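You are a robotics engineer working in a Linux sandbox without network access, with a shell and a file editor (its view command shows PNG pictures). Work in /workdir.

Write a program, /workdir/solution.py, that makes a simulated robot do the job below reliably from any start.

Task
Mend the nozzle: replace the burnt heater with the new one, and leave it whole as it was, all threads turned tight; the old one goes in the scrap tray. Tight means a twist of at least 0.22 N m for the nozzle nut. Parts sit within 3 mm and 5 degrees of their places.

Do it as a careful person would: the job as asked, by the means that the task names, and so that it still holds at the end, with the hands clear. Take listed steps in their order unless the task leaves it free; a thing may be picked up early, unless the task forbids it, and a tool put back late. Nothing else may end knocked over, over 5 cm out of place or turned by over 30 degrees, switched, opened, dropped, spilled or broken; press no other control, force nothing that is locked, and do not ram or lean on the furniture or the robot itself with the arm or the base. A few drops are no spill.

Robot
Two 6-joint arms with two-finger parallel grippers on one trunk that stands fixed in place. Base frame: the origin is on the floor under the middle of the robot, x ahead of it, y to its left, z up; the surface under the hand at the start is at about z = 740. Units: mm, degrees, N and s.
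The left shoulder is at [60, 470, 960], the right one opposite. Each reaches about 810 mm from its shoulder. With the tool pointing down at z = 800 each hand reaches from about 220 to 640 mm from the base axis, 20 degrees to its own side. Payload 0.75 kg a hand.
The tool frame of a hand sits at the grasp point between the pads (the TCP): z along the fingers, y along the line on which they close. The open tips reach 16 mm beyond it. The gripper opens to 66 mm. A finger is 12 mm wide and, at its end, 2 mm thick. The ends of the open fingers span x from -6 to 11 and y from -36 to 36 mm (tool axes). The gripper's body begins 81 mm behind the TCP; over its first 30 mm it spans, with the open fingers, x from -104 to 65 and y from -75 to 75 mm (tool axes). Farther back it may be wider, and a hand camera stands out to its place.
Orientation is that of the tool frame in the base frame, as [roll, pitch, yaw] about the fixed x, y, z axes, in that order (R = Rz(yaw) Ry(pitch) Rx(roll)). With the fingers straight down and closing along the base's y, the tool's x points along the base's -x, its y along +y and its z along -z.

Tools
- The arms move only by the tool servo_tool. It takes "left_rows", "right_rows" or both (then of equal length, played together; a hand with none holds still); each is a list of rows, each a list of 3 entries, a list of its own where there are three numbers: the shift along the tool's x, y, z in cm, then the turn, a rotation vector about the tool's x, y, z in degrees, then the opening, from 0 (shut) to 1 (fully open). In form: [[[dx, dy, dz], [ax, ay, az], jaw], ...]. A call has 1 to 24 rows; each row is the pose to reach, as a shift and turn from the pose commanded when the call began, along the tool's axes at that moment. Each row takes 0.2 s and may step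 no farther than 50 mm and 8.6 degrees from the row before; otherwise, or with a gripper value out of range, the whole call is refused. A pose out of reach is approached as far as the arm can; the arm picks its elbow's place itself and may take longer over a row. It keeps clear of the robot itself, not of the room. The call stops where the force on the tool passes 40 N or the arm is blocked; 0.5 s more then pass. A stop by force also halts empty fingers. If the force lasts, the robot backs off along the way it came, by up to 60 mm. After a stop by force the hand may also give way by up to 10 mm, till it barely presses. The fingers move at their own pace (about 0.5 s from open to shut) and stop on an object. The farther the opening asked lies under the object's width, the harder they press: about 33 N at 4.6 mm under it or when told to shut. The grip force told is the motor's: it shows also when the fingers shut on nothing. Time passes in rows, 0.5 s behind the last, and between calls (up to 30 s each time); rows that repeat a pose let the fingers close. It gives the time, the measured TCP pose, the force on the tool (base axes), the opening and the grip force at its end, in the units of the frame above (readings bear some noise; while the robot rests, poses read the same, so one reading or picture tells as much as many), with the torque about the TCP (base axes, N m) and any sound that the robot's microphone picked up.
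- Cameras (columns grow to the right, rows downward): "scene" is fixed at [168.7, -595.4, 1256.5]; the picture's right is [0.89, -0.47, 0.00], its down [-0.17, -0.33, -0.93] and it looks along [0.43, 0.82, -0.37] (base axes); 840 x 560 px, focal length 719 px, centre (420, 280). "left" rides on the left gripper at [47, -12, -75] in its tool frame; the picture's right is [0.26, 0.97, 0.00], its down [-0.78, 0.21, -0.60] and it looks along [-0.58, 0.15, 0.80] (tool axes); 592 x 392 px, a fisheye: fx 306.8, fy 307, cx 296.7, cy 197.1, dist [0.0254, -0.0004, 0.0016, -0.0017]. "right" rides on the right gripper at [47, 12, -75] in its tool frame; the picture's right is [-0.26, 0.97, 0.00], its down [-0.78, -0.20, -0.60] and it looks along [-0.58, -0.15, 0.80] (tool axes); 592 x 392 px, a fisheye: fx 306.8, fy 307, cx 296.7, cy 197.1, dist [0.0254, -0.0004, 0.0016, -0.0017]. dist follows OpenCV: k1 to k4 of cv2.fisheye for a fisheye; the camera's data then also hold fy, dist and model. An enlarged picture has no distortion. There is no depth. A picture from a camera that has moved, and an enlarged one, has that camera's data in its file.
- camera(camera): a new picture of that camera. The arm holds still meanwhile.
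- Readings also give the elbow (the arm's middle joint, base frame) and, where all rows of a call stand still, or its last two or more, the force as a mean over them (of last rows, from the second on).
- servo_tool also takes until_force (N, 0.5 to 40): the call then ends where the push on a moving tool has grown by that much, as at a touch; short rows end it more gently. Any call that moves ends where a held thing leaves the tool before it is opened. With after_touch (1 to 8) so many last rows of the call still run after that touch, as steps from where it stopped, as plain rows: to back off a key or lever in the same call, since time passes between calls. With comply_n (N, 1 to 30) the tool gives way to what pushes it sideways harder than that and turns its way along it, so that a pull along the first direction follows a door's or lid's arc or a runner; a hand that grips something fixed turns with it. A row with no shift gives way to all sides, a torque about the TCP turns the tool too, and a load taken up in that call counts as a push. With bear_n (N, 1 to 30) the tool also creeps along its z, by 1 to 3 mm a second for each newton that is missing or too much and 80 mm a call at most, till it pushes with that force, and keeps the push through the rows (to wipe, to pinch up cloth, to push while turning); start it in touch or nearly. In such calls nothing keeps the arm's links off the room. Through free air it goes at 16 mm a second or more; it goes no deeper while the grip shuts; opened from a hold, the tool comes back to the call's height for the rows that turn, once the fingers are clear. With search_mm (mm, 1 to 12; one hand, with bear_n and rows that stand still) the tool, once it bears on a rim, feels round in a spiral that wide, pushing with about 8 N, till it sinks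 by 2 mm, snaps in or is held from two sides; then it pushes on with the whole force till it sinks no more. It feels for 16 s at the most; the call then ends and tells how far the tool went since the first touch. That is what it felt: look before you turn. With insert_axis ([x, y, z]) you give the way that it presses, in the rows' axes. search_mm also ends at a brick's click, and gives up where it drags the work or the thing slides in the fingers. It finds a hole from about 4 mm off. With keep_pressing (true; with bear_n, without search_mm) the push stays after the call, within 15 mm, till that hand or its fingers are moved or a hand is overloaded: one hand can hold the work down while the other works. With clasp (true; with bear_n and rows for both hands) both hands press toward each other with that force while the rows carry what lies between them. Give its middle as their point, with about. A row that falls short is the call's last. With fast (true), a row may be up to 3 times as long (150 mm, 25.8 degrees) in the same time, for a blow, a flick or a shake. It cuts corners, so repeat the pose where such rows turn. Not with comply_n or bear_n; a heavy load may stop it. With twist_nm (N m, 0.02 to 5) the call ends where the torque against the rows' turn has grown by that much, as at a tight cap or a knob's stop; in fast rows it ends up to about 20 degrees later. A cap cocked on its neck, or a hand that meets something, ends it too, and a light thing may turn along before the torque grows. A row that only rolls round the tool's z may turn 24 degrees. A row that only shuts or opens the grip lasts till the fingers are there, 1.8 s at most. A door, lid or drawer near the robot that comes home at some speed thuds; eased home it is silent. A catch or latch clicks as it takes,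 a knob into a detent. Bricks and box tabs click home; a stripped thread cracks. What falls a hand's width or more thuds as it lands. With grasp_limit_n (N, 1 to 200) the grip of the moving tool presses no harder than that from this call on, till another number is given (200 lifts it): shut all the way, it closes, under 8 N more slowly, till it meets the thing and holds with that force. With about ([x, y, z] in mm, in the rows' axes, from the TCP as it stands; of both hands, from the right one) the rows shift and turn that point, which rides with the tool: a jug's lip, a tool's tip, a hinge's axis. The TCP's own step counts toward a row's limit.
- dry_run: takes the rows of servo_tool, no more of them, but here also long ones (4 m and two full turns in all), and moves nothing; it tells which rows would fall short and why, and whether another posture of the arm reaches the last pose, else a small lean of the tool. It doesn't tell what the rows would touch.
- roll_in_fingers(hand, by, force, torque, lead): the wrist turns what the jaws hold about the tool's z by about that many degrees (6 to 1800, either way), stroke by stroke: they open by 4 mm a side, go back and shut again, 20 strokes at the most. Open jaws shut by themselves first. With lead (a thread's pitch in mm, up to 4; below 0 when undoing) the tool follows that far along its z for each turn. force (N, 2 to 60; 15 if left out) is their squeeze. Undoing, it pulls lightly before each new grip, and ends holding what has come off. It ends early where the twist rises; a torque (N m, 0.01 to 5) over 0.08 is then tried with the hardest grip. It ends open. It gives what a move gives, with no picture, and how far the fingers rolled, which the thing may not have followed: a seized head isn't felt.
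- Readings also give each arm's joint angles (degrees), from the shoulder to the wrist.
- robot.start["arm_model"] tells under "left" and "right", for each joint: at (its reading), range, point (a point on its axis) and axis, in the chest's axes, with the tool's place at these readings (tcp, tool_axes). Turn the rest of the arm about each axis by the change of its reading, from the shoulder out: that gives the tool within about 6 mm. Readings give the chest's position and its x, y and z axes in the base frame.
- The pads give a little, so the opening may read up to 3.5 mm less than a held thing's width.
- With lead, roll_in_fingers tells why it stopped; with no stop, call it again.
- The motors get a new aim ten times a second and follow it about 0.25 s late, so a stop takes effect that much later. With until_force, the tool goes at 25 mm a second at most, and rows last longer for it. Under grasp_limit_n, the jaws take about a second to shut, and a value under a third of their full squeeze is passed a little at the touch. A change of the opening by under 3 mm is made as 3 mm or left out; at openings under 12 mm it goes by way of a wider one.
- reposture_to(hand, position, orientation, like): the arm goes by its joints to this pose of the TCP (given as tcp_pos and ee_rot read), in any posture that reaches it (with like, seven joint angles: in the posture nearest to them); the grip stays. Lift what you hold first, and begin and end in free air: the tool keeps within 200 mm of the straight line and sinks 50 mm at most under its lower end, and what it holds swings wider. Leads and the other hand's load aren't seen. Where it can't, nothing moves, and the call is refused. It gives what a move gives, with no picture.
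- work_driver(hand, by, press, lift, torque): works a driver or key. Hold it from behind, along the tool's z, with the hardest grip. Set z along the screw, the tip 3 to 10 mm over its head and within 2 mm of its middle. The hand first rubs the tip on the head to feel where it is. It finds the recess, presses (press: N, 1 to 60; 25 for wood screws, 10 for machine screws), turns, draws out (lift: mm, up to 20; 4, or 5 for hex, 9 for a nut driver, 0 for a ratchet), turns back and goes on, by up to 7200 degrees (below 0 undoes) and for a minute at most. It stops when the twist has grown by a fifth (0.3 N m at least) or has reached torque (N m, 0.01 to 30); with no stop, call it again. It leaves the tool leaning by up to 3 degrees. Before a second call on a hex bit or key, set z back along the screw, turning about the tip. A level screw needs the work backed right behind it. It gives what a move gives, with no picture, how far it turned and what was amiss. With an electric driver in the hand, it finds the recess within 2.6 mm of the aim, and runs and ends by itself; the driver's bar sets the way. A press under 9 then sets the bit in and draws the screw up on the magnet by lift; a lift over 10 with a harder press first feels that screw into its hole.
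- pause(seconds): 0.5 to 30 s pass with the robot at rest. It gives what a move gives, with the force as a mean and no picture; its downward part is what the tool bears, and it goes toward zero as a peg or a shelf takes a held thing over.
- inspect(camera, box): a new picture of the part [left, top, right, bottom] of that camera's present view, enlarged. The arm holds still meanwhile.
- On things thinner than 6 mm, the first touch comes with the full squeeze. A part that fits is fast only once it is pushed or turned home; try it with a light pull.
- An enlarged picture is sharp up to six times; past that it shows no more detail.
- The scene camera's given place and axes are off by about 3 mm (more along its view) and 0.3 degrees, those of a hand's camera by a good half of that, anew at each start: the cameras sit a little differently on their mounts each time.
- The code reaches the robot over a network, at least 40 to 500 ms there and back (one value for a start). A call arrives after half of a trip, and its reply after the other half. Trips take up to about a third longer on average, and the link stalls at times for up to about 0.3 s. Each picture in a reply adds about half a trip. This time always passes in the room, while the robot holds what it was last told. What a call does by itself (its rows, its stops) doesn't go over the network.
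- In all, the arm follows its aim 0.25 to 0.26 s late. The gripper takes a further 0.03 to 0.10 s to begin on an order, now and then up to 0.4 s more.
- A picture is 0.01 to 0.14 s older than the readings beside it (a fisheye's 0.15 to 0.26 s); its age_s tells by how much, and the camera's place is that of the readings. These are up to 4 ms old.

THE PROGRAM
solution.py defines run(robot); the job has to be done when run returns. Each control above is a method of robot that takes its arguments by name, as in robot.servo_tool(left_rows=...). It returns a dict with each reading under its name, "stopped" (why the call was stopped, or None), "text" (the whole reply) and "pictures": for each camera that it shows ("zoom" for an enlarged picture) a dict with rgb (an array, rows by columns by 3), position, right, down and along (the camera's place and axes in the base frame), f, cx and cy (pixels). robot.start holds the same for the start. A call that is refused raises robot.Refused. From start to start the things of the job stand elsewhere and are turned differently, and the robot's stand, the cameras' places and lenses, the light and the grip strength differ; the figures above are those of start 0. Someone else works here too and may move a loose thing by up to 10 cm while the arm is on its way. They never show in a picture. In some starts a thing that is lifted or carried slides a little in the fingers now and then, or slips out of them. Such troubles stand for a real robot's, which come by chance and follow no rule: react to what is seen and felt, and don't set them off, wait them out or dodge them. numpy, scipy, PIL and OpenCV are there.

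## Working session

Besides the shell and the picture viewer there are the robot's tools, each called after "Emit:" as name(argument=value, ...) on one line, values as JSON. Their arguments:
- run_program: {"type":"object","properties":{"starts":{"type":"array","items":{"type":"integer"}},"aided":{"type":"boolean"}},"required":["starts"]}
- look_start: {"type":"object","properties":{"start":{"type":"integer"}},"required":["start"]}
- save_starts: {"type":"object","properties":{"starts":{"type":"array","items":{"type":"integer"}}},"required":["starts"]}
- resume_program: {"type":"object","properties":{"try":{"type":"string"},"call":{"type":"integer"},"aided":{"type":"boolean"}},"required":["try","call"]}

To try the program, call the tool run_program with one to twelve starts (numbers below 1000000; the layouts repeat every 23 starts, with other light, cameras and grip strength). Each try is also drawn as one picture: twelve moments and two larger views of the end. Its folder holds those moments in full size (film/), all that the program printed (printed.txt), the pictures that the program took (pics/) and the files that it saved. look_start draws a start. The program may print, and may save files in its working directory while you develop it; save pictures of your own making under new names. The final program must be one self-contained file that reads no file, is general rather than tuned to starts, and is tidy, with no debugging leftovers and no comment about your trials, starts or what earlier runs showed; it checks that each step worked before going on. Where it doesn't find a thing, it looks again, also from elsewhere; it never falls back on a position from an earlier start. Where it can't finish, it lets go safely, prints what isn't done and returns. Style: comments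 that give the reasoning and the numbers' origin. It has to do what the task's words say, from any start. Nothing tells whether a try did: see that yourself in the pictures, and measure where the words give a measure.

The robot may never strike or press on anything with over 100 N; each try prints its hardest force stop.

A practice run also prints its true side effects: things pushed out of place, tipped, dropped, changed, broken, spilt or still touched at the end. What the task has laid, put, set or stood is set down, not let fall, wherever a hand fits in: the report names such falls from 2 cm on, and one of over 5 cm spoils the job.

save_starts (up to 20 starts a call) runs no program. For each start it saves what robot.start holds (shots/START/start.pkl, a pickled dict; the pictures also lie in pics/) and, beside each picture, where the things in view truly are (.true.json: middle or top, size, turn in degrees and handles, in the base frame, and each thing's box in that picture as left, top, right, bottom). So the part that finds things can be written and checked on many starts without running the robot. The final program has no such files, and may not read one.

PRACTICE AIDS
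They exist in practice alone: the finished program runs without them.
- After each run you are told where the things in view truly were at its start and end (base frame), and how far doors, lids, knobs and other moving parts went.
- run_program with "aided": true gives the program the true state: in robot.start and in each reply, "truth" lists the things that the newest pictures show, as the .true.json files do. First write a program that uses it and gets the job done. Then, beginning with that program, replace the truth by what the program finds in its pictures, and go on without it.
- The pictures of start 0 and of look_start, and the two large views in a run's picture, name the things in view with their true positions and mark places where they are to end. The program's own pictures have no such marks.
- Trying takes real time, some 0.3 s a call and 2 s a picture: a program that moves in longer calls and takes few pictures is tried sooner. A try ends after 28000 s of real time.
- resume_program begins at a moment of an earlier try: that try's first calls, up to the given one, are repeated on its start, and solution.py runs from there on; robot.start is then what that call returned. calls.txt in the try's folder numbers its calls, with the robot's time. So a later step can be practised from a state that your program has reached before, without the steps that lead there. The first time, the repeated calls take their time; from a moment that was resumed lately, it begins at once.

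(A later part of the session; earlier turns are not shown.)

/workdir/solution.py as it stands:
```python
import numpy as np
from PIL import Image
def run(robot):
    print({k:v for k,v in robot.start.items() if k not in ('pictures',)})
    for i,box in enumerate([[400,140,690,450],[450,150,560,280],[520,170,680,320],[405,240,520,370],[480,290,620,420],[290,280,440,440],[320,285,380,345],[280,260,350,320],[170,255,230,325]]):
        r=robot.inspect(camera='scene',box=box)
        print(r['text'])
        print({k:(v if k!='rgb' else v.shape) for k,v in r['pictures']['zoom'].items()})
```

View /tmp/m0.png

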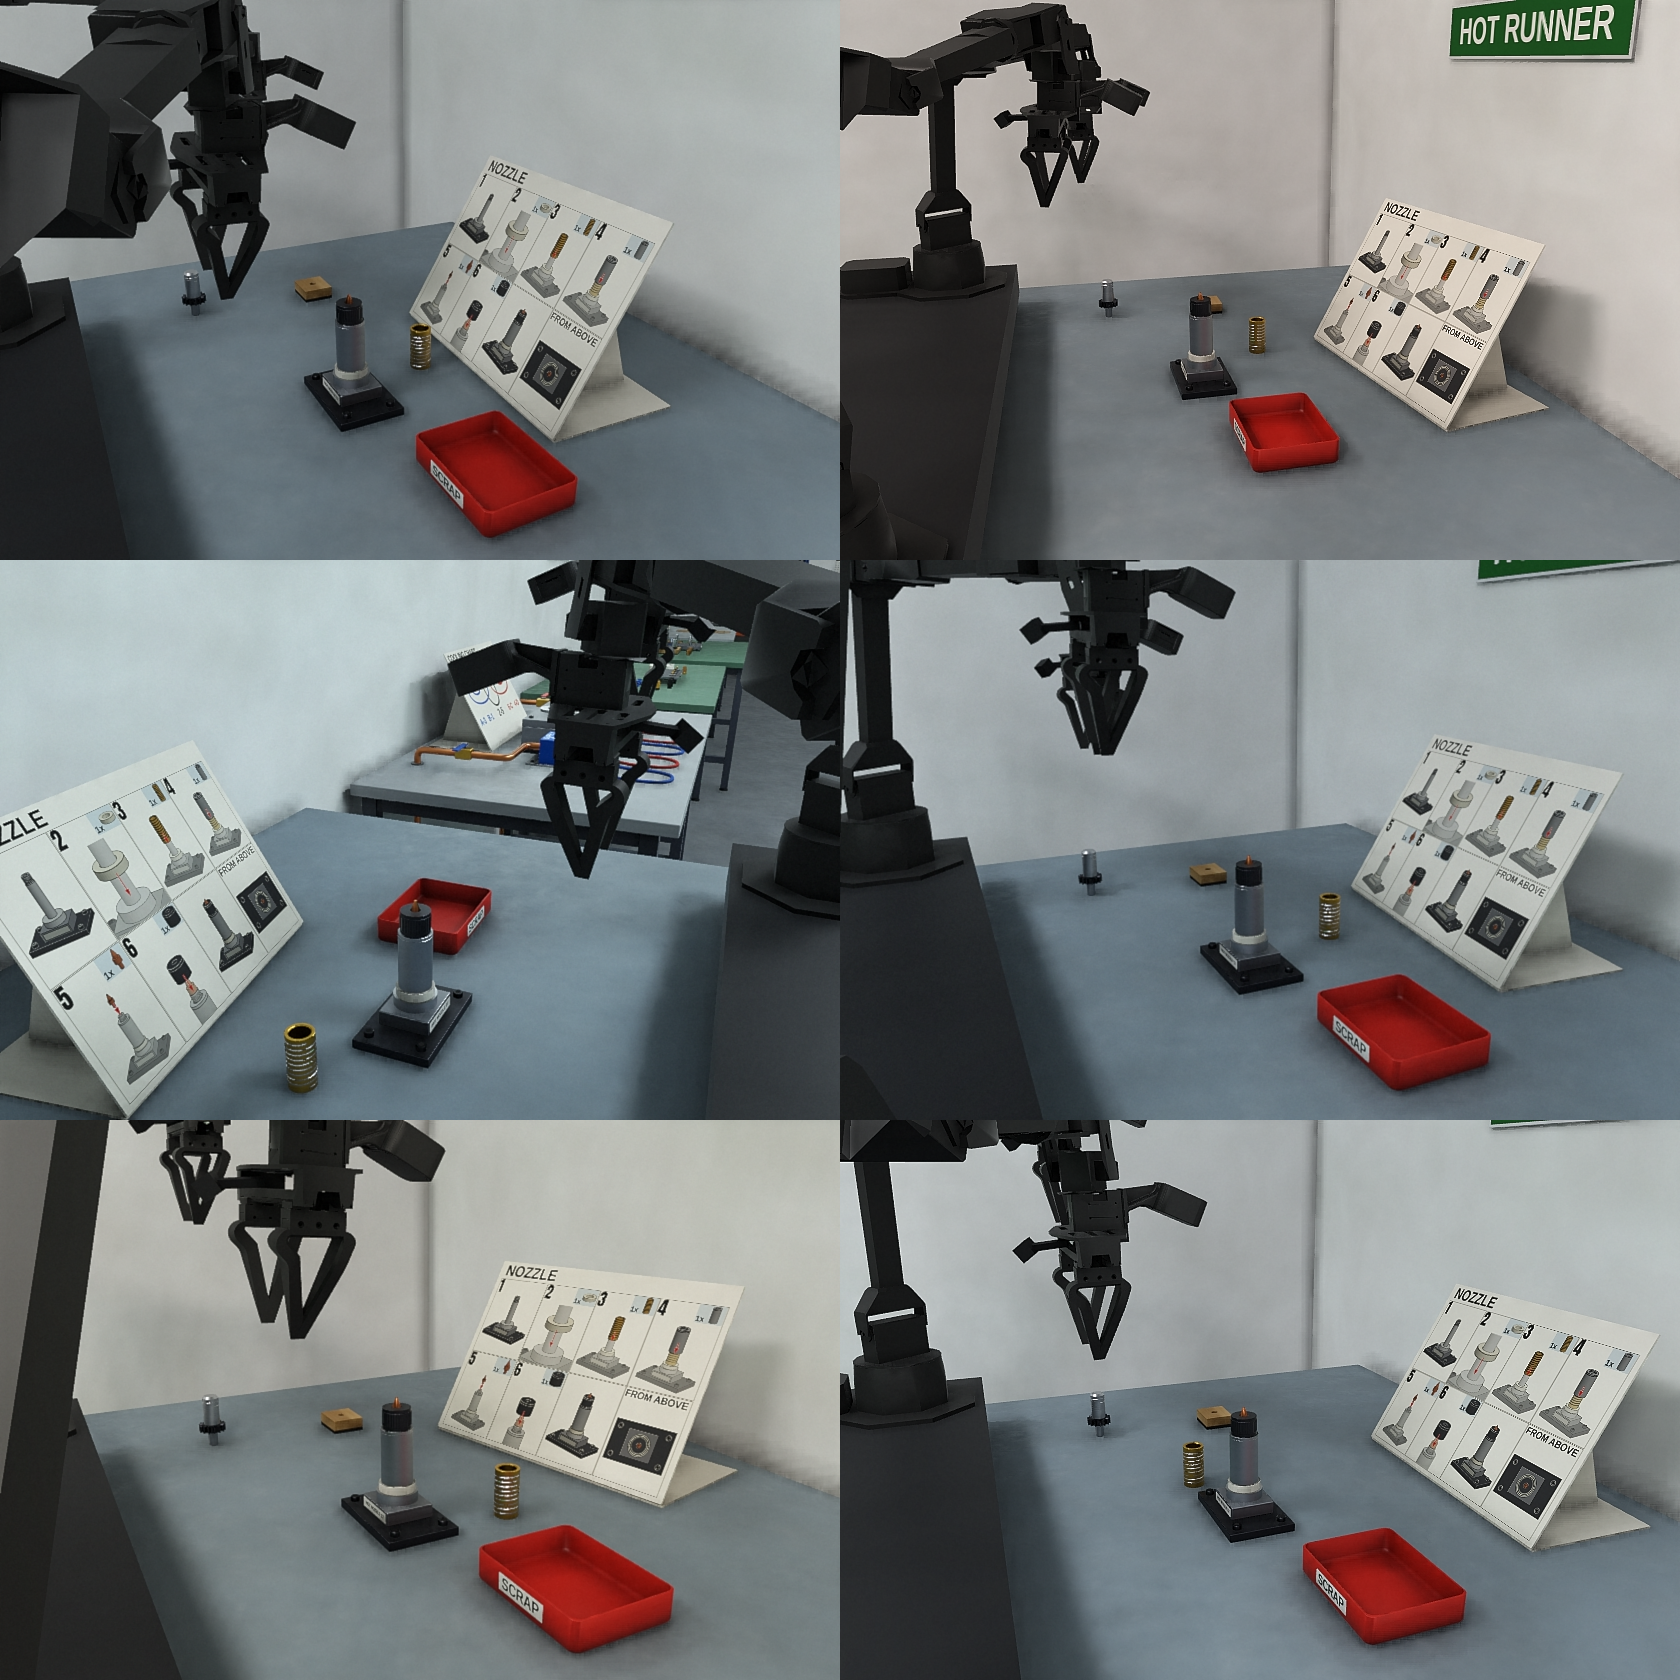

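View /tmp/m1.png

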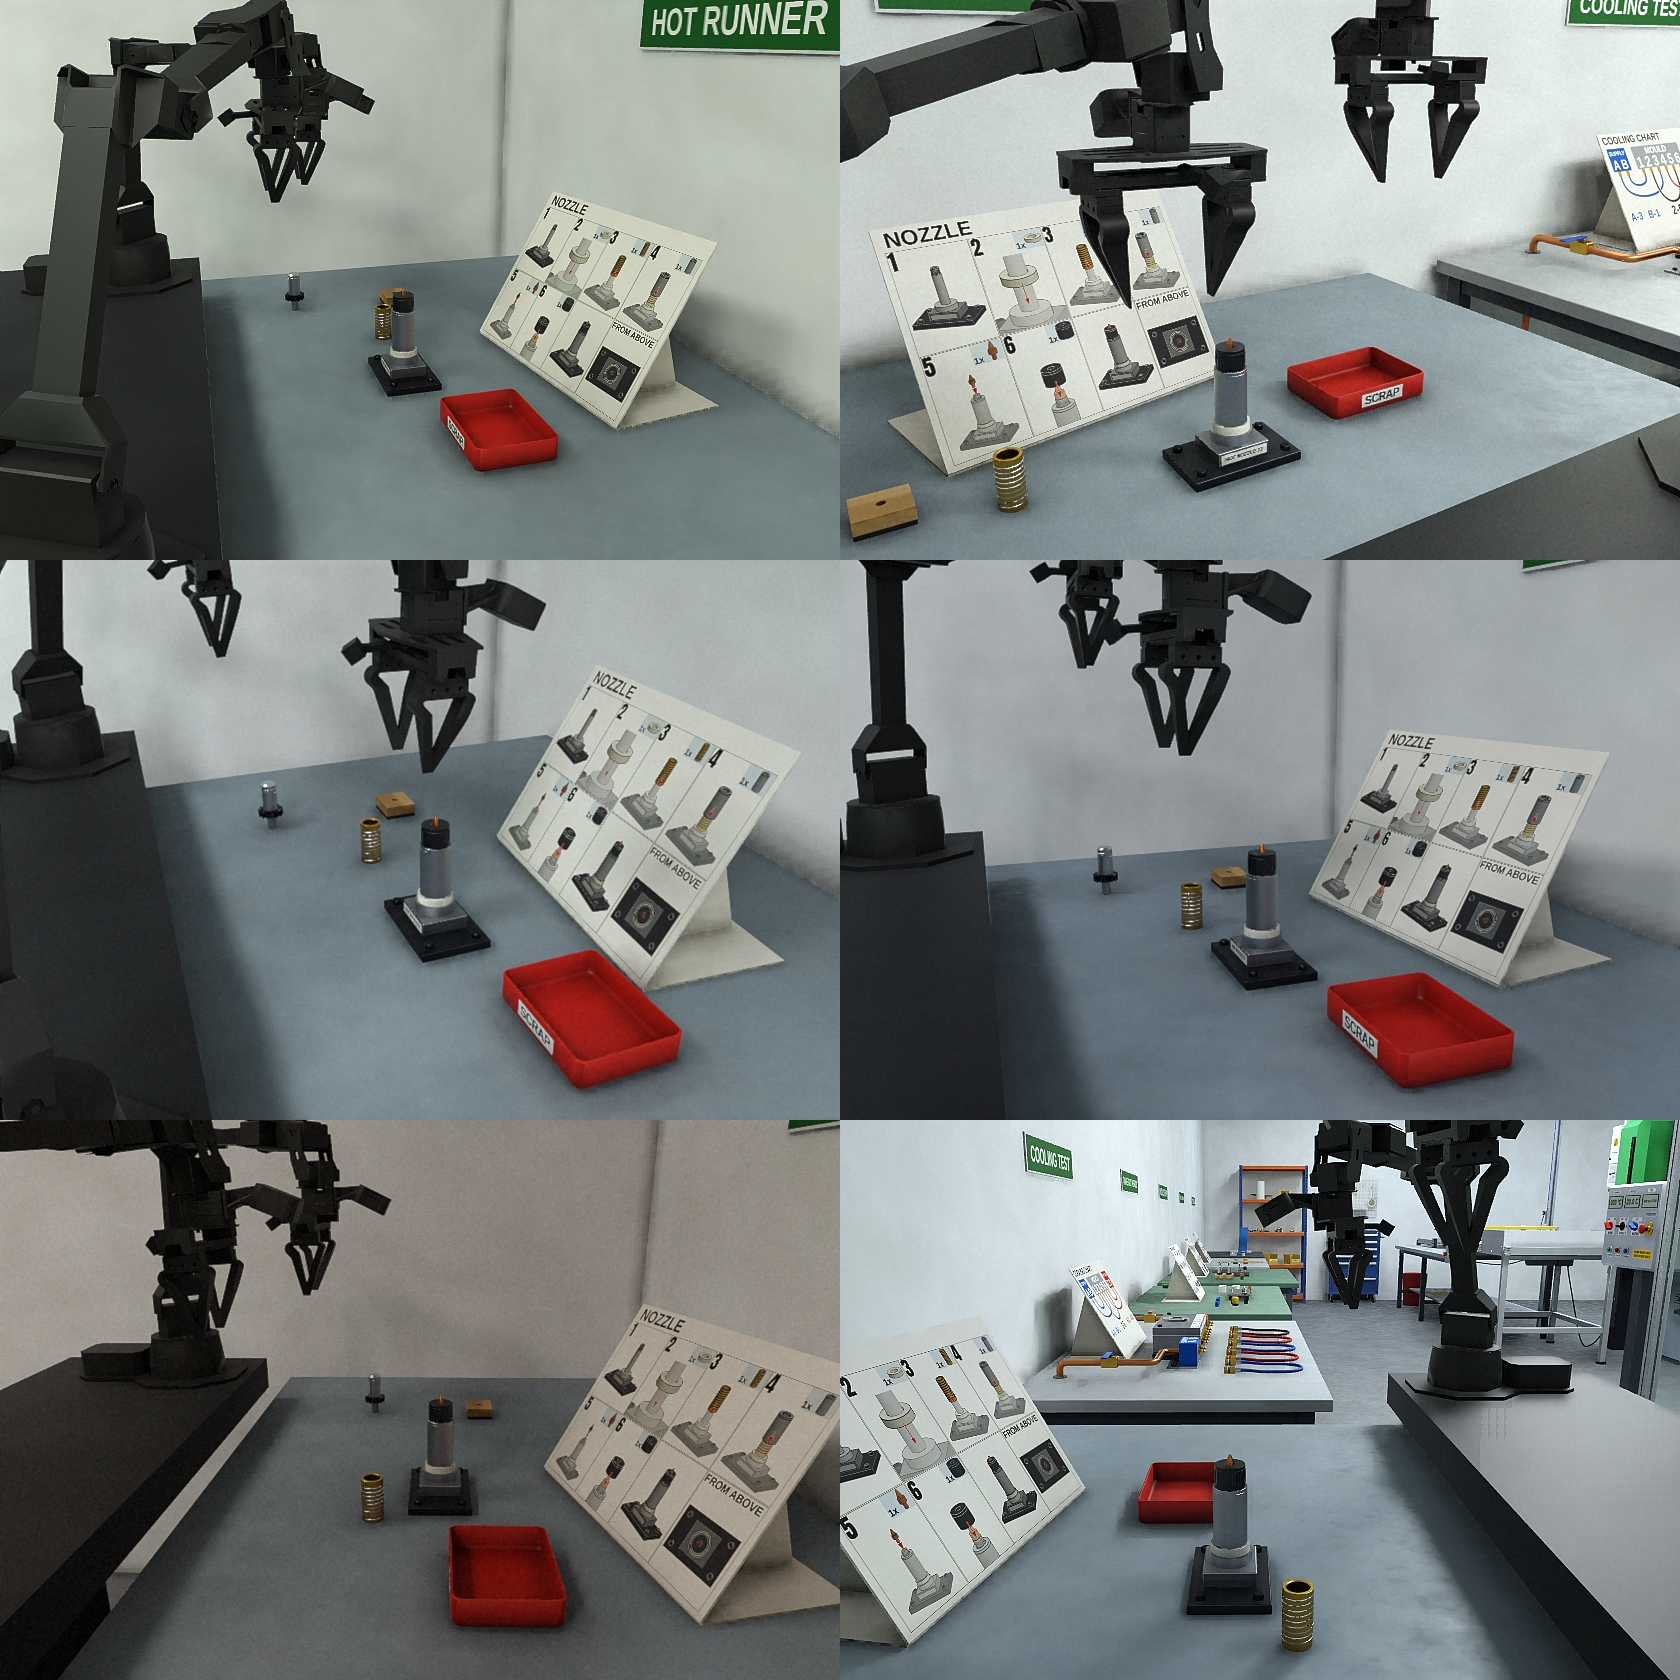

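View /tmp/m2.png

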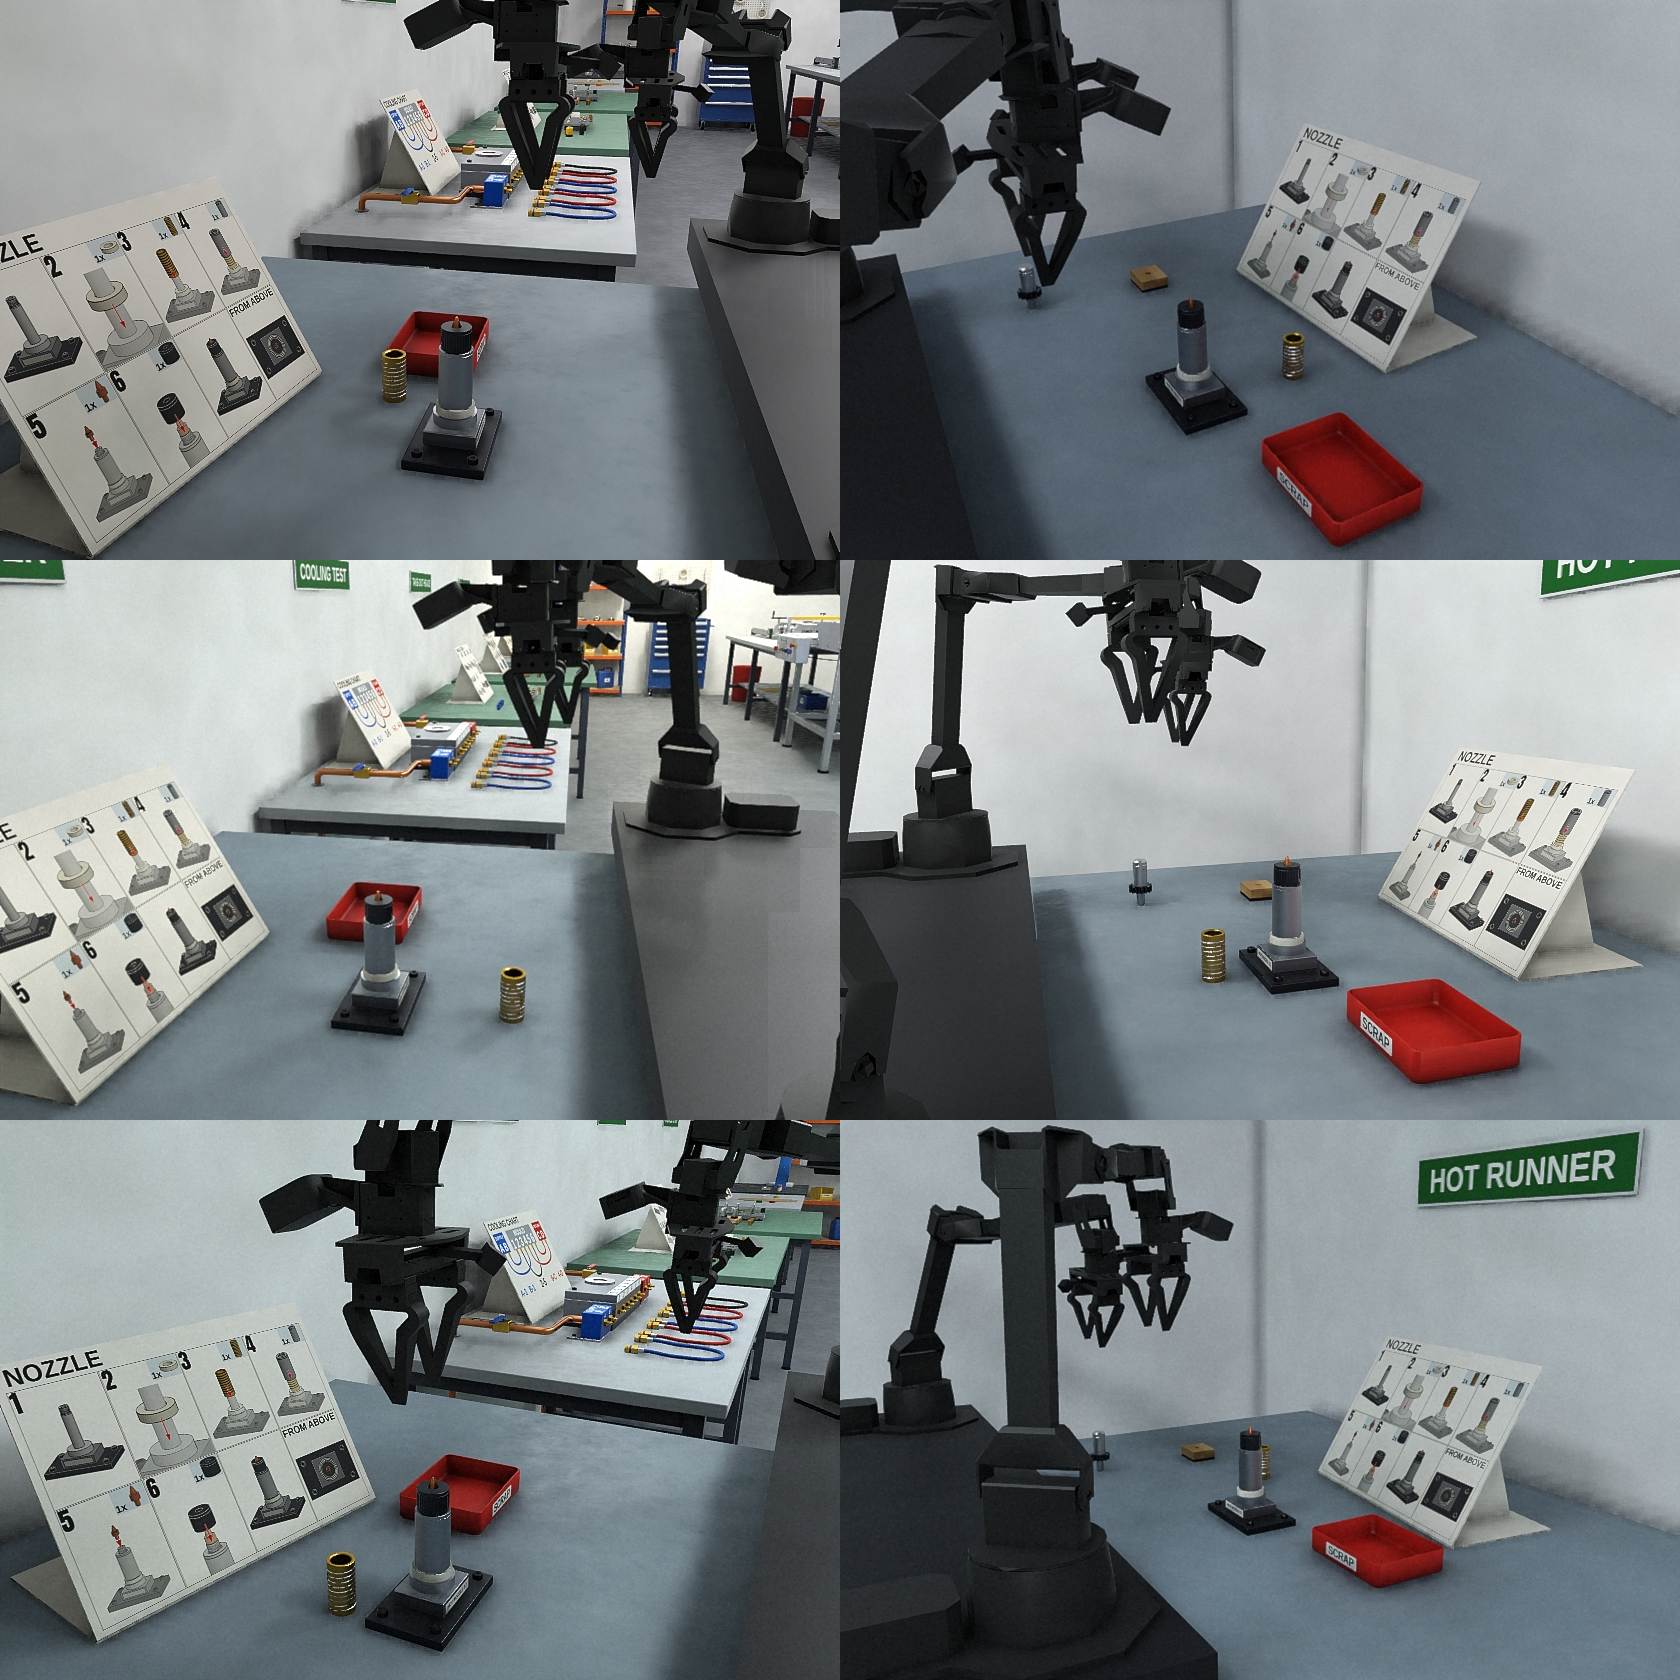

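```bash
mkdir -p /workdir/dev; cd /workdir; cat > dev/lib0.py <<'EOF'
import numpy as np, pickle, time
from scipy.spatial.transform import Rotation as Rot
np.set_printoptions(precision=2,suppress=True,linewidth=160)
DOWN=np.diag([-1.,1.,-1.])
def rz(d): return Rot.from_euler('z',d,degrees=True).as_matrix()
class Arm:
    def __init__(s,robot,side):
        s.r=robot; s.side=side; s.last=robot.start; s.jaw=min(1.0,robot.start[side+'_opening']/66); s.log=[]
    def g(s,k): return np.array(s.last[s.side+'_'+k])
    @property
    def p(s): return s.g('tcp_pos')
    @property
    def R(s): return Rot.from_euler('xyz',s.g('ee_rot'),degrees=True).as_matrix()
    def note(s,r,tag=''):
        s.last=r
        print(tag,'t',r['clock'],'p',s.p,'rot',s.g('ee_rot'),'F',s.g('ft_force'),'T',s.g('torque'),'op',s.g('opening'),'gf',s.g('gripper_force'),'stop',r['stopped'],list(r.get('pictures',{})))
        return r
    def rows(s,rows,tag='',**kw):
        return s.note(s.r.servo_tool(**{s.side+'_rows':rows},**kw),tag)
    def shift(s,d,w=(0,0,0),step=30,hold=1,jaw=None,tag='',**kw):
        if jaw is not None: s.jaw=jaw
        R=s.R; d=R.T@np.array(d,float); w=R.T@np.array(w,float)
        n=max(1,int(np.ceil(max(np.linalg.norm(d)/step,np.linalg.norm(w)/7))))
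        rows=[[list(d*k/n/10),list(w*k/n),s.jaw] for k in range(1,n+1)]
        return s.rows(rows+[rows[-1]]*hold,tag,**kw)
    def goto(s,p,R,n=2,**kw):
        for i in range(n):
            r=s.shift(np.array(p)-s.p,Rot.from_matrix(R@s.R.T).as_rotvec(degrees=True),**kw)
        return r
def truth(r):
    return {t['name']:t for t in r.get('truth',[])}
EOF
cat > dev/e1.py <<'EOF'
def run(robot):
    L=Arm(robot,'left')
    r=L.goto([490,200,960],DOWN,n=3)
    print(r['text'])
    robot.camera(camera='left')
    r=robot.inspect(camera='left',box=[150,50,450,250]); print(r['text']); print({k:(v if k!='rgb' else v.shape) for k,v in r['pictures']['zoom'].items()})
    r=robot.inspect(camera='left',box=[0,0,592,392]); print(r['text']); print({k:(v if k!='rgb' else v.shape) for k,v in r['pictures']['zoom'].items()})
    for ax in range(3):
        for sg in (1,-1):
            for k in range(6):
                d=np.zeros(3); d[ax]=sg*1.0
                L.shift(d,tag=str(d))
    L.goto([490,200,915],DOWN,n=2)
    robot.camera(camera='left')
    robot.camera(camera='scene')
    r=robot.inspect(camera='scene',box=[290,220,440,380])
    L.goto([490,200,1000],DOWN,n=1)
    L.goto([490,200,1000],DOWN@Rot.from_euler('y',40,degrees=True).as_matrix(),n=1)
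    robot.camera(camera='left')
EOF
cat dev/lib0.py dev/e1.py > solution.py
```

```text
(no output)
```

Emit:
run_program(starts=[0], aided=true)

```text
start 0: the program ran to its end; ended at 46 s after 50 calls; force stops 0; side effects: none; picture: runs/003_start0/film.png
truly, at the start (base frame, mm): insulating ring middle [490.0, 200.0, 787.0], turned -90.0 degrees; new heater middle [617.0, 241.0, 771.0], turned 145.0 degrees; cover tube middle [490.0, 200.0, 825.0], turned -90.0 degrees; copper tip middle [490.0, 200.0, 877.0], turned -90.0 degrees; nozzle nut middle [490.0, 200.0, 872.0], turned -90.0 degrees; scrap top [560.0, -40.0, 744.0], turned -90.0 degrees; geared core middle [360.0, 580.0, 780.0], turned -81.0 degrees; scrap tray middle [560.0, -40.0, 757.0], turned -90.0 degrees; tip holder middle [570.0, 570.0, 751.0], turned -90.0 degrees
truly, at the end (base frame, mm): insulating ring middle [490.0, 200.0, 787.0], turned -90.0 degrees; new heater middle [617.0, 241.0, 771.0], turned 145.0 degrees; cover tube middle [490.0, 200.0, 825.0], turned -90.0 degrees; copper tip middle [490.0, 200.0, 877.0], turned -90.0 degrees; nozzle nut middle [490.0, 200.0, 872.0], turned -90.0 degrees; scrap top [560.0, -40.0, 744.0], turned -90.0 degrees; leaflet middle [772.0, 193.0, 873.0], turned -92.0 degrees; scrap tray middle [560.0, -40.0, 757.0], turned -90.0 degrees
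.  -180. ] F [-3.4  1.1 -3. ] T [-0.08 -0.08  0.01] op 66.0 gf 0.1 stop None []
[ 0. -1.  0.] t 27.3 p [491.6 201.9 950.6] rot [ 179.5   -1.  -180. ] F [-3.9  1.7 -1.7] T [-0.05 -0.08 -0.01] op 66.0 gf 0.1 stop None []
[ 0. -1.  0.] t 28.3 p [491.4 201.4 951.1] rot [ 179.5   -0.9 -180. ] F [-3.2  2.8 -1.6] T [-0.04 -0.07 -0.02] op 66.0 gf 0.0 stop None []
[0. 0. 1.] t 29.3 p [491.5 201.1 952.1] rot [ 179.5   -0.9 -180. ] F [-3.9  2.4 -2. ] T [-0.07 -0.1   0.  ] op 66.0 gf 0.1 stop None []
[0. 0. 1.] t 30.3 p [491.5 200.7 953.5] rot [ 179.6   -0.9 -180. ] F [-3.   2.3 -2. ] T [-0.1  -0.13  0.02] op 66.0 gf 0.0 stop None []
[0. 0. 1.] t 31.3 p [491.3 200.5 954.9] rot [ 179.5   -0.9 -180. ] F [-4.2  2.7 -2.8] T [-0.07 -0.13 -0.03] op 66.0 gf 0.0 stop None []
[0. 0. 1.] t 32.3 p [491.3 200.6 955.8] rot [ 179.5   -0.9 -180. ] F [-3.8  1.9 -2.2] T [-0.09 -0.1  -0.04] op 66.0 gf 0.1 stop None []
[0. 0. 1.] t 33.3 p [491.1 200.6 956.2] rot [ 179.5   -1.  -180. ] F [-1.9  2.2 -1.2] T [-0.05 -0.14  0.02] op 66.0 gf 0.0 stop None []
[0. 0. 1.] t 34.3 p [491.2 200.4 957.1] rot [ 179.5   -1.  -180. ] F [-3.6  1.8 -2. ] T [-0.06 -0.11  0.01] op 66.0 gf 0.0 stop None []
[ 0.  0. -1.] t 35.2 p [491.3 200.3 957.4] rot [ 179.5   -1.  -180. ] F [-1.5  0.2 -0.6] T [ 0.01 -0.01  0.  ] op 66.0 gf 0.0 stop None []
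[ 0.  0. -1.] t 36.2 p [491.4 200.2 957.6] rot [ 179.5   -0.9 -180. ] F [-1.3  1.  -0.1] T [-0.02  0.02 -0.03] op 66.0 gf 0.1 stop None []
[ 0.  0. -1.] t 37.2 p [491.2 200.4 957.6] rot [ 179.5   -0.9 -180. ] F [-1.3  0.3 -1.2] T [ 0.02  0.08 -0.02] op 66.0 gf 0.1 stop None []
[ 0.  0. -1.] t 38.2 p [491.7 200.1 957.7] rot [ 179.6   -0.7 -180. ] F [ 1.3 -0.3  0.1] T [ 0.06  0.11 -0.01] op 66.0 gf 0.0 stop None []
[ 0.  0. -1.] t 39.2 p [492.5 199.7 957.6] rot [179.8  -0.5 180. ] F [ 3.3 -2.   2.4] T [0.04 0.11 0.05] op 66.0 gf 0.0 stop None []
[ 0.  0. -1.] t 40.2 p [492.7 199.2 956.9] rot [179.8  -0.5 180. ] F [ 4.  -2.9  1. ] T [0.06 0.12 0.02] op 66.0 gf 0.1 stop None []
 t 41.4 p [490.7 200.8 918.8] rot [-179.8    0.3  180. ] F [ 2.8 -1.1  1.7] T [ 0.05  0.09 -0.01] op 66.0 gf 0.2 stop None []
 t 42.4 p [490.3 200.2 916.1] rot [-179.7    0.4 -180. ] F [ 2.7 -1.4  1.3] T [ 0.04  0.12 -0.03] op 66.0 gf 0.0 stop None []
 t 44.2 p [488.5 199.2 985.2] rot [179.1  -1.4 179.9] F [-2.6  2.7 -1.7] T [-0.08 -0.13  0.01] op 66.0 gf 0.0 stop None []
 t 45.6 p [ 487.1  198.2 1004.7] rot [-179.7  -17.3  179.6] F [-6.1  2.2 -2.7] T [-0.02 -0.1   0.01] op 66.0 gf 0.1 stop None []
```

```bash
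cd /workdir; d=$(ls -d runs/* | tail -1); cat $d/printed.txt | cut -c1-400; ls $d/pics
```

```text
 t 2.2 p [488.2 201.5 960. ] rot [179.8   0.1 180. ] F [-6.3  4.7 -1.2] T [-0.07 -0.08 -0.02] op 66.0 gf 0.1 stop None []
 t 3.2 p [490.  199.2 960.4] rot [-179.9   -0.1  180. ] F [-5.9  3.3 -1.7] T [-0.05 -0.12  0.  ] op 66.0 gf 0.0 stop None []
 t 4.2 p [490.3 199.  960.6] rot [-179.9    0.   180. ] F [-6.7  4.1 -2. ] T [-0.12 -0.11 -0.01] op 66.0 gf 0.1 stop None []
clock: 4.2
left_tcp_pos: [490.3, 199.0, 960.6]
left_ee_rot: [-179.9, 0.0, 180.0]
left_ft_force: [-6.7, 4.1, -2.0]
left_torque: [-0.12, -0.11, -0.01]
left_opening: 66.0
left_gripper_force: 0.1
left_joint angles: [32.2, 31.9, 0.0, 62.5, 0.1, 85.6, 32.1]
left_elbow: [237.0, 358.9, 1182.9]
right_tcp_pos: [288.8, -24.9, 1043.0]
right_ee_rot: [-179.3, -0.4, -180.0]
right_ft_force: [0.9, 2.6, 1.6]
right_torque: [-0.09, 0.07, -0.03]
right_opening: 66.0
right_gripper_force: 0.1
right_joint angles: [62.8, 32.0, 0.0, 46.5, 0.1, 102.3, 62.7]
right_elbow: [156.1, -284.1, 1183.1]
left joints allow a turn about the tool's z of: [200.0, -140.0]
chest position: [-0.0, -0.1, 959.9]
chest axes: [[1.0, 0.0, 0.0], [0.0, 1.0, 0.0], [0.0, 0.0, 1.0]]
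1.68 times; it has an f, cx and cy of its own
{'position': array([ 442.8,  186.4, 1036.1]), 'right': array([-0.26,  0.97, -0.  ]), 'down': array([0.78, 0.21, 0.6 ]), 'along': array([ 0.58,  0.15, -0.8 ]), 'f': 516.0, 'cx': 288.2, 'cy': 392.7, 'age_s': 0.179, 'rgb': (592, 592, 3)}
0.45 times; it has an f, cx and cy of its own
{'position': array([ 442.8,  186.3, 1036.1]), 'right': array([-0.26,  0.97, -0.  ]), 'down': array([0.78, 0.21, 0.6 ]), 'along': array([ 0.58,  0.15, -0.8 ]), 'f': 138.0, 'cx': 295.8, 'cy': 295.8, 'age_s': 0.163, 'rgb': (592, 592, 3)}
[1. 0. 0.] t 5.6 p [491.2 198.6 960.2] rot [-179.9   -0.1  180. ] F [-6.6  3.6 -1.4] T [-0.08 -0.07  0.02] op 66.0 gf 0.1 stop None []
[1. 0. 0.] t 6.6 p [491.6 198.9 960.3] rot [-179.9   -0.1  180. ] F [-6.   3.7 -2.7] T [-0.08 -0.09 -0.02] op 66.0 gf 0.0 stop None []
[1. 0. 0.] t 7.5 p [492.7 198.6 960.1] rot [-179.9   -0.1  180. ] F [-6.5  3.9 -2. ] T [-0.08 -0.09  0.05] op 66.0 gf 0.0 stop None []
[1. 0. 0.] t 8.5 p [493.6 198.1 960.4] rot [-179.9   -0.1  180. ] F [-6.6  4.3 -1. ] T [-0.1  -0.1   0.01] op 66.0 gf 0.1 stop None []
[1. 0. 0.] t 9.5 p [495.  197.8 960.7] rot [-179.9   -0.1  180. ] F [-6.4  3.7 -0.9] T [-0.06 -0.11 -0.01] op 66.0 gf 0.1 stop None []
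[1. 0. 0.] t 10.5 p [495.5 198.2 960.7] rot [-179.9   -0.1  180. ] F [-5.5  2.5 -1. ] T [-0.03 -0.09 -0.02] op 66.0 gf 0.0 stop None []
[-1.  0.  0.] t 11.5 p [495.5 198.4 960.7] rot [-179.9    0.   180. ] F [-5.8  2.5 -1.2] T [-0.06 -0.06  0.02] op 66.0 gf 0.0 stop None []
[-1.  0.  0.] t 12.5 p [495.7 198.4 960.7] rot [-179.9    0.   180. ] F [-2.4  0.9  0. ] T [0.01 0.01 0.01] op 66.0 gf 0.1 stop None []
[-1.  0.  0.] t 13.5 p [495.5 198.5 960.3] rot [-179.9   -0.1  180. ] F [ 2.7 -2.3  2.1] T [0.06 0.09 0.01] op 66.0 gf 0.1 stop None []
[-1.  0.  0.] t 14.5 p [495.1 198.7 959.2] rot [180.   -0.2 180. ] F [ 3.1 -2.1  2. ] T [0.07 0.13 0.  ] op 66.0 gf 0.0 stop None []
[-1.  0.  0.] t 15.5 p [494.4 199.4 957.8] rot [179.9  -0.4 180. ] F [ 4.3 -2.5  1.6] T [0.05 0.1  0.03] op 66.0 gf 0.0 stop None []
[-1.  0.  0.] t 16.4 p [493.1 200.  954.8] rot [179.7  -0.7 180. ] F [ 4.8 -3.   1.3] T [ 0.02  0.11 -0.02] op 66.0 gf 0.1 stop None []
[0. 1. 0.] t 17.4 p [492.9 200.1 954.7] rot [179.7  -0.7 180. ] F [ 3.7 -2.5  0.8] T [ 0.05  0.08 -0.04] op 66.0 gf 0.0 stop None []
[0. 1. 0.] t 18.4 p [492.9 200.1 954.6] rot [179.7  -0.7 180. ] F [ 4.  -3.1  1.3] T [0.09 0.11 0.02] op 66.0 gf 0.0 stop None []
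[0. 1. 0.] t 19.4 p [492.2 200.3 953.2] rot [ 179.6   -0.9 -180. ] F [ 5.5 -3.4  1.2] T [0.06 0.1  0.  ] op 66.0 gf 0.1 stop None []
[0. 1. 0.] t 20.4 p [491.8 201.6 951.4] rot [ 179.5   -1.  -180. ] F [ 5.9 -4.4  1.8] T [0.06 0.1  0.01] op 66.0 gf 0.0 stop None []
[0. 1. 0.] t 21.4 p [492.2 202.  951. ] rot [ 179.5   -1.  -180. ] F [ 4.9 -3.4  1.3] T [0.04 0.12 0.  ] op 66.0 gf 0.0 stop None []
[0. 1. 0.] t 22.4 p [492.2 203.9 949.2] rot [ 179.4   -1.1 -180. ] F [ 5.9 -4.1  1.4] T [0.03 0.09 0.01] op 66.0 gf 0.2 stop None []
[ 0. -1.  0.] t 23.4 p [492.2 204.  949.3] rot [ 179.4   -1.1 -180. ] F [ 1.1 -2.   0.2] T [ 0.01  0.03 -0.02] op 66.0 gf 0.0 stop None []
[ 0. -1.  0.] t 24.4 p [492.3 204.  949.5] rot [ 179.4   -1.1 -180. ] F [-0.7  0.2 -1.9] T [-0.08 -0.08 -0.03] op 66.0 gf 0.0 stop None []
[ 0. -1.  0.] t 25.4 p [492.2 203.8 949.9] rot [ 179.5   -1.1 -180. ] F [-3.3  1.5 -2.4] T [-0.04 -0.11  0.02] op 66.0 gf 0.1 stop None []
[ 0. -1.  0.] t 26.4 p [492.1 203.3 950.3] rot [ 179.5   -1.  -180. ] F [-3.4  1.1 -3. ] T [-0.08 -0.08  0.01] op 66.0 gf 0.1 stop None []
[ 0. -1.  0.] t 27.3 p [491.6 201.9 950.6] rot [ 179.5   -1.  -180. ] F [-3.9  1.7 -1.7] T [-0.05 -0.08 -0.01] op 66.0 gf 0.1 stop None []
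[ 0. -1.  0.] t 28.3 p [491.4 201.4 951.1] rot [ 179.5   -0.9 -180. ] F [-3.2  2.8 -1.6] T [-0.04 -0.07 -0.02] op 66.0 gf 0.0 stop None []
[0. 0. 1.] t 29.3 p [491.5 201.1 952.1] rot [ 179.5   -0.9 -180. ] F [-3.9  2.4 -2. ] T [-0.07 -0.1   0.  ] op 66.0 gf 0.1 stop None []
[0. 0. 1.] t 30.3 p [491.5 200.7 953.5] rot [ 179.6   -0.9 -180. ] F [-3.   2.3 -2. ] T [-0.1  -0.13  0.02] op 66.0 gf 0.0 stop None []
[0. 0. 1.] t 31.3 p [491.3 200.5 954.9] rot [ 179.5   -0.9 -180. ] F [-4.2  2.7 -2.8] T [-0.07 -0.13 -0.03] op 66.0 gf 0.0 stop None []
[0. 0. 1.] t 32.3 p [491.3 200.6 955.8] rot [ 179.5   -0.9 -180. ] F [-3.8  1.9 -2.2] T [-0.09 -0.1  -0.04] op 66.0 gf 0.1 stop None []
[0. 0. 1.] t 33.3 p [491.1 200.6 956.2] rot [ 179.5   -1.  -180. ] F [-1.9  2.2 -1.2] T [-0.05 -0.14  0.02] op 66.0 gf 0.0 stop None []
[0. 0. 1.] t 34.3 p [491.2 200.4 957.1] rot [ 179.5   -1.  -180. ] F [-3.6  1.8 -2. ] T [-0.06 -0.11  0.01] op 66.0 gf 0.0 stop None []
[ 0.  0. -1.] t 35.2 p [491.3 200.3 957.4] rot [ 179.5   -1.  -180. ] F [-1.5  0.2 -0.6] T [ 0.01 -0.01  0.  ] op 66.0 gf 0.0 stop None []
[ 0.  0. -1.] t 36.2 p [491.4 200.2 957.6] rot [ 179.5   -0.9 -180. ] F [-1.3  1.  -0.1] T [-0.02  0.02 -0.03] op 66.0 gf 0.1 stop None []
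[ 0.  0. -1.] t 37.2 p [491.2 200.4 957.6] rot [ 179.5   -0.9 -180. ] F [-1.3  0.3 -1.2] T [ 0.02  0.08 -0.02] op 66.0 gf 0.1 stop None []
[ 0.  0. -1.] t 38.2 p [491.7 200.1 957.7] rot [ 179.6   -0.7 -180. ] F [ 1.3 -0.3  0.1] T [ 0.06  0.11 -0.01] op 66.0 gf 0.0 stop None []
[ 0.  0. -1.] t 39.2 p [492.5 199.7 957.6] rot [179.8  -0.5 180. ] F [ 3.3 -2.   2.4] T [0.04 0.11 0.05] op 66.0 gf 0.0 stop None []
[ 0.  0. -1.] t 40.2 p [492.7 199.2 956.9] rot [179.8  -0.5 180. ] F [ 4.  -2.9  1. ] T [0.06 0.12 0.02] op 66.0 gf 0.1 stop None []
 t 41.4 p [490.7 200.8 918.8] rot [-179.8    0.3  180. ] F [ 2.8 -1.1  1.7] T [ 0.05  0.09 -0.01] op 66.0 gf 0.2 stop None []
 t 42.4 p [490.3 200.2 916.1] rot [-179.7    0.4 -180. ] F [ 2.7 -1.4  1.3] T [ 0.04  0.12 -0.03] op 66.0 gf 0.0 stop None []
 t 44.2 p [488.5 199.2 985.2] rot [179.1  -1.4 179.9] F [-2.6  2.7 -1.7] T [-0.08 -0.13  0.01] op 66.0 gf 0.0 stop None []
 t 45.6 p [ 487.1  198.2 1004.7] rot [-179.7  -17.3  179.6] F [-6.1  2.2 -2.7] T [-0.02 -0.1   0.01] op 66.0 gf 0.1 stop None []
000_left.json
000_left.png
000_right.json
000_right.png
000_scene.json
000_scene.png
004_left.json
004_left.png
005_zoom.json
005_zoom.png
006_zoom.json
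006_zoom.png
052_left.json
052_left.png
053_scene.json
053_scene.png
054_zoom.json
054_zoom.png
057_left.json
057_left.png
```

```bash
cd /workdir; cat > dev/mont.py <<'EOF'
import sys
from PIL import Image
def mont(files,out='/tmp/m.png',cols=2,w=None):
    ims=[Image.open(f).convert('RGB') if isinstance(f,str) else Image.fromarray(f) for f in files]
    if w: ims=[i.resize((w,int(i.height*w/i.width)),Image.LANCZOS) for i in ims]
    cw=max(i.width for i in ims); 
    rows=[ims[k:k+cols] for k in range(0,len(ims),cols)]
    hs=[max(i.height for i in r) for r in rows]
    W=Image.new('RGB',(cw*min(cols,len(ims)),sum(hs))); y=0
    for r,h in zip(rows,hs):
        for k,i in enumerate(r): W.paste(i,(k*cw,y))
        y+=h
    W.save(out)
if __name__=='__main__':
    cols=int(sys.argv[1]); w=int(sys.argv[2]) or None
    mont(sys.argv[3:],cols=cols,w=w)
EOF
cd runs/003_start0/pics; python3 /workdir/dev/mont.py 2 592 004_left.png 052_left.png 005_zoom.png 006_zoom.png 054_zoom.png 057_left.png
```

```text
(no output)
```

View /tmp/m.png

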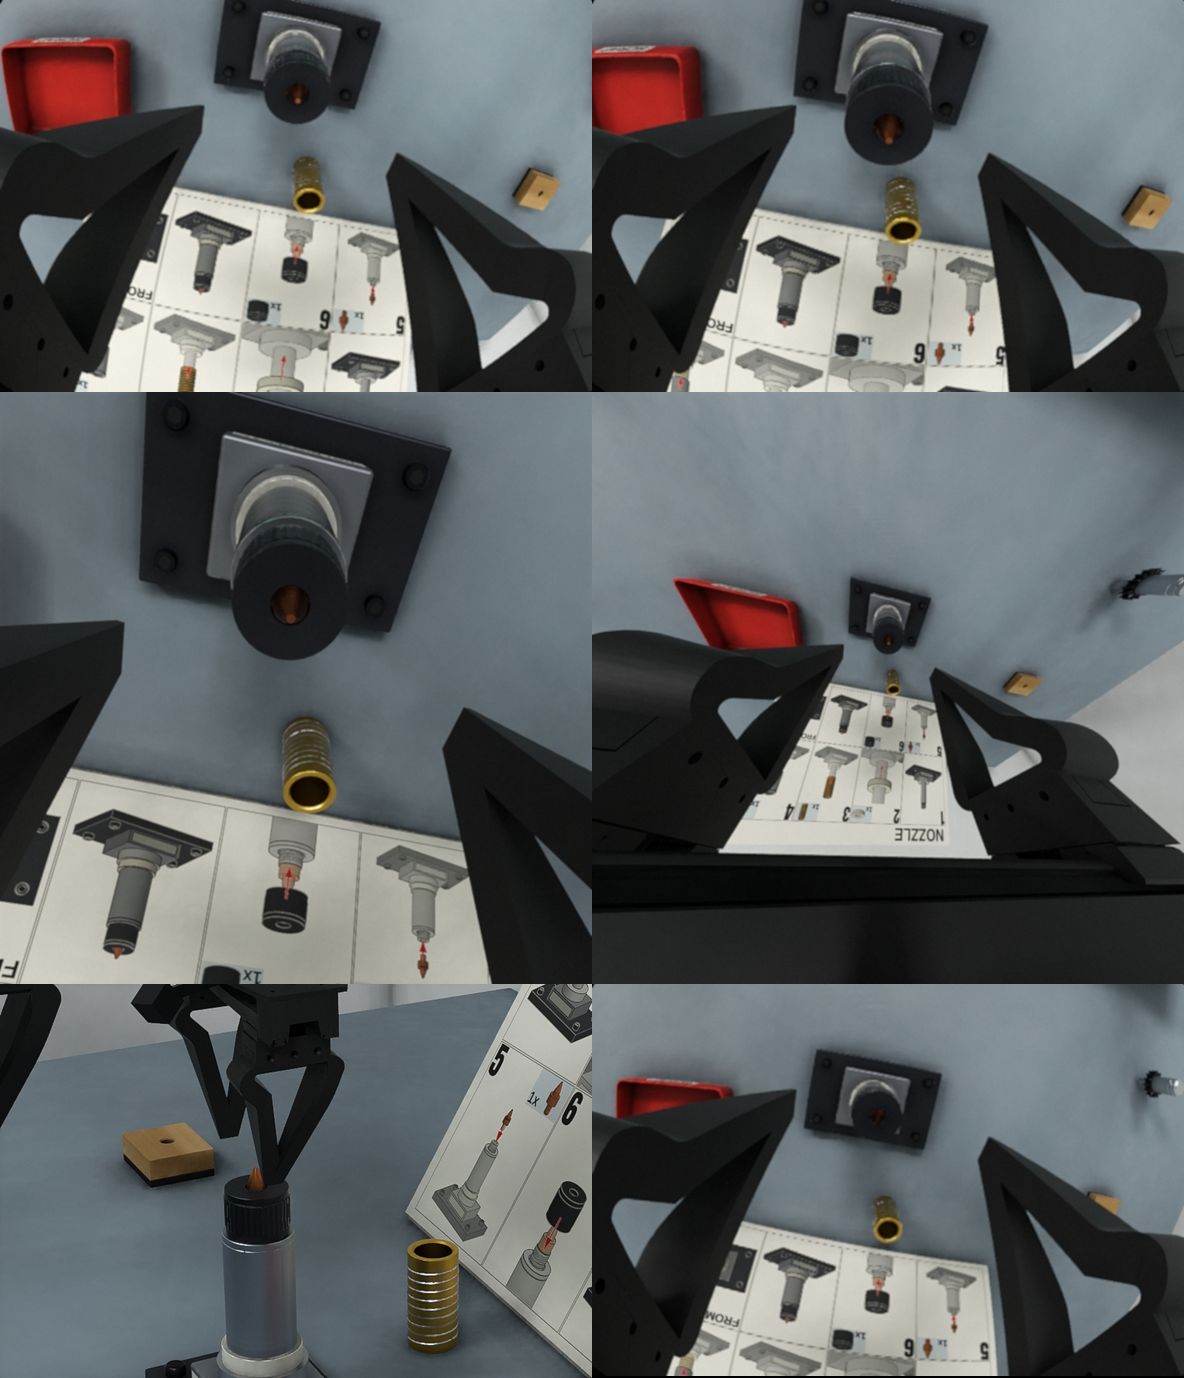

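```bash
cd /workdir; cat > /tmp/a.py <<'EOF'
import json,numpy as np
from scipy.optimize import least_squares
from scipy.spatial.transform import Rotation as Rot
c=json.load(open('runs/002_start0/pics/006_zoom.json'))
R=np.array([c['right'],c['down'],c['along']]);P=np.array(c['position'])
def pr(X,off):
    x=R@(np.array(X)+off-P); return np.array([c['f']*x[0]/x[2]+c['cx'],c['f']*x[1]/x[2]+c['cy']])
def res(v):
    off=np.array([490,200,740])+v[0]*R[0]+v[1]*R[1]
    a,b,h,a2,b2,h2,sx,sy,sh=v[2:]
    pts=[((-a,b,h),(206,339)),((-a,b,0),(207,362)),((-a,-b,h),(336,507)),((-a,-b,0),(337,532)),((a,-b,h),(557,444)),((a,-b,0),(557,470)),
     ((-a2,b2,h2),(271,329)),((-a2,-b2,h2),(335,406)),((-a2,-b2,h),(336,445)),((a2,-b2,h2),(480,371)),((a2,-b2,h),(479,407)),
     ((0,0,155),(363,50)),((0,0,144),(364,77)),((-sx,-sy,sh),(356,467)),((sx,-sy,sh),(509,425)),((-sx,sy,sh),(249,332))]
    return np.concatenate([pr(X,off)-u for X,u in pts])
s=least_squares(res,[0,0,45,65,10,30,30,26,33,50,15]);print(s.x.round(1),np.abs(s.fun).max())
EOF
python3 /tmp/a.py
```

```text
[-6.9 -1.5 44.6 69.2 11.6 29.5 32.7 28.9 31.  56.3 16.6] 2.1283569761147305
```

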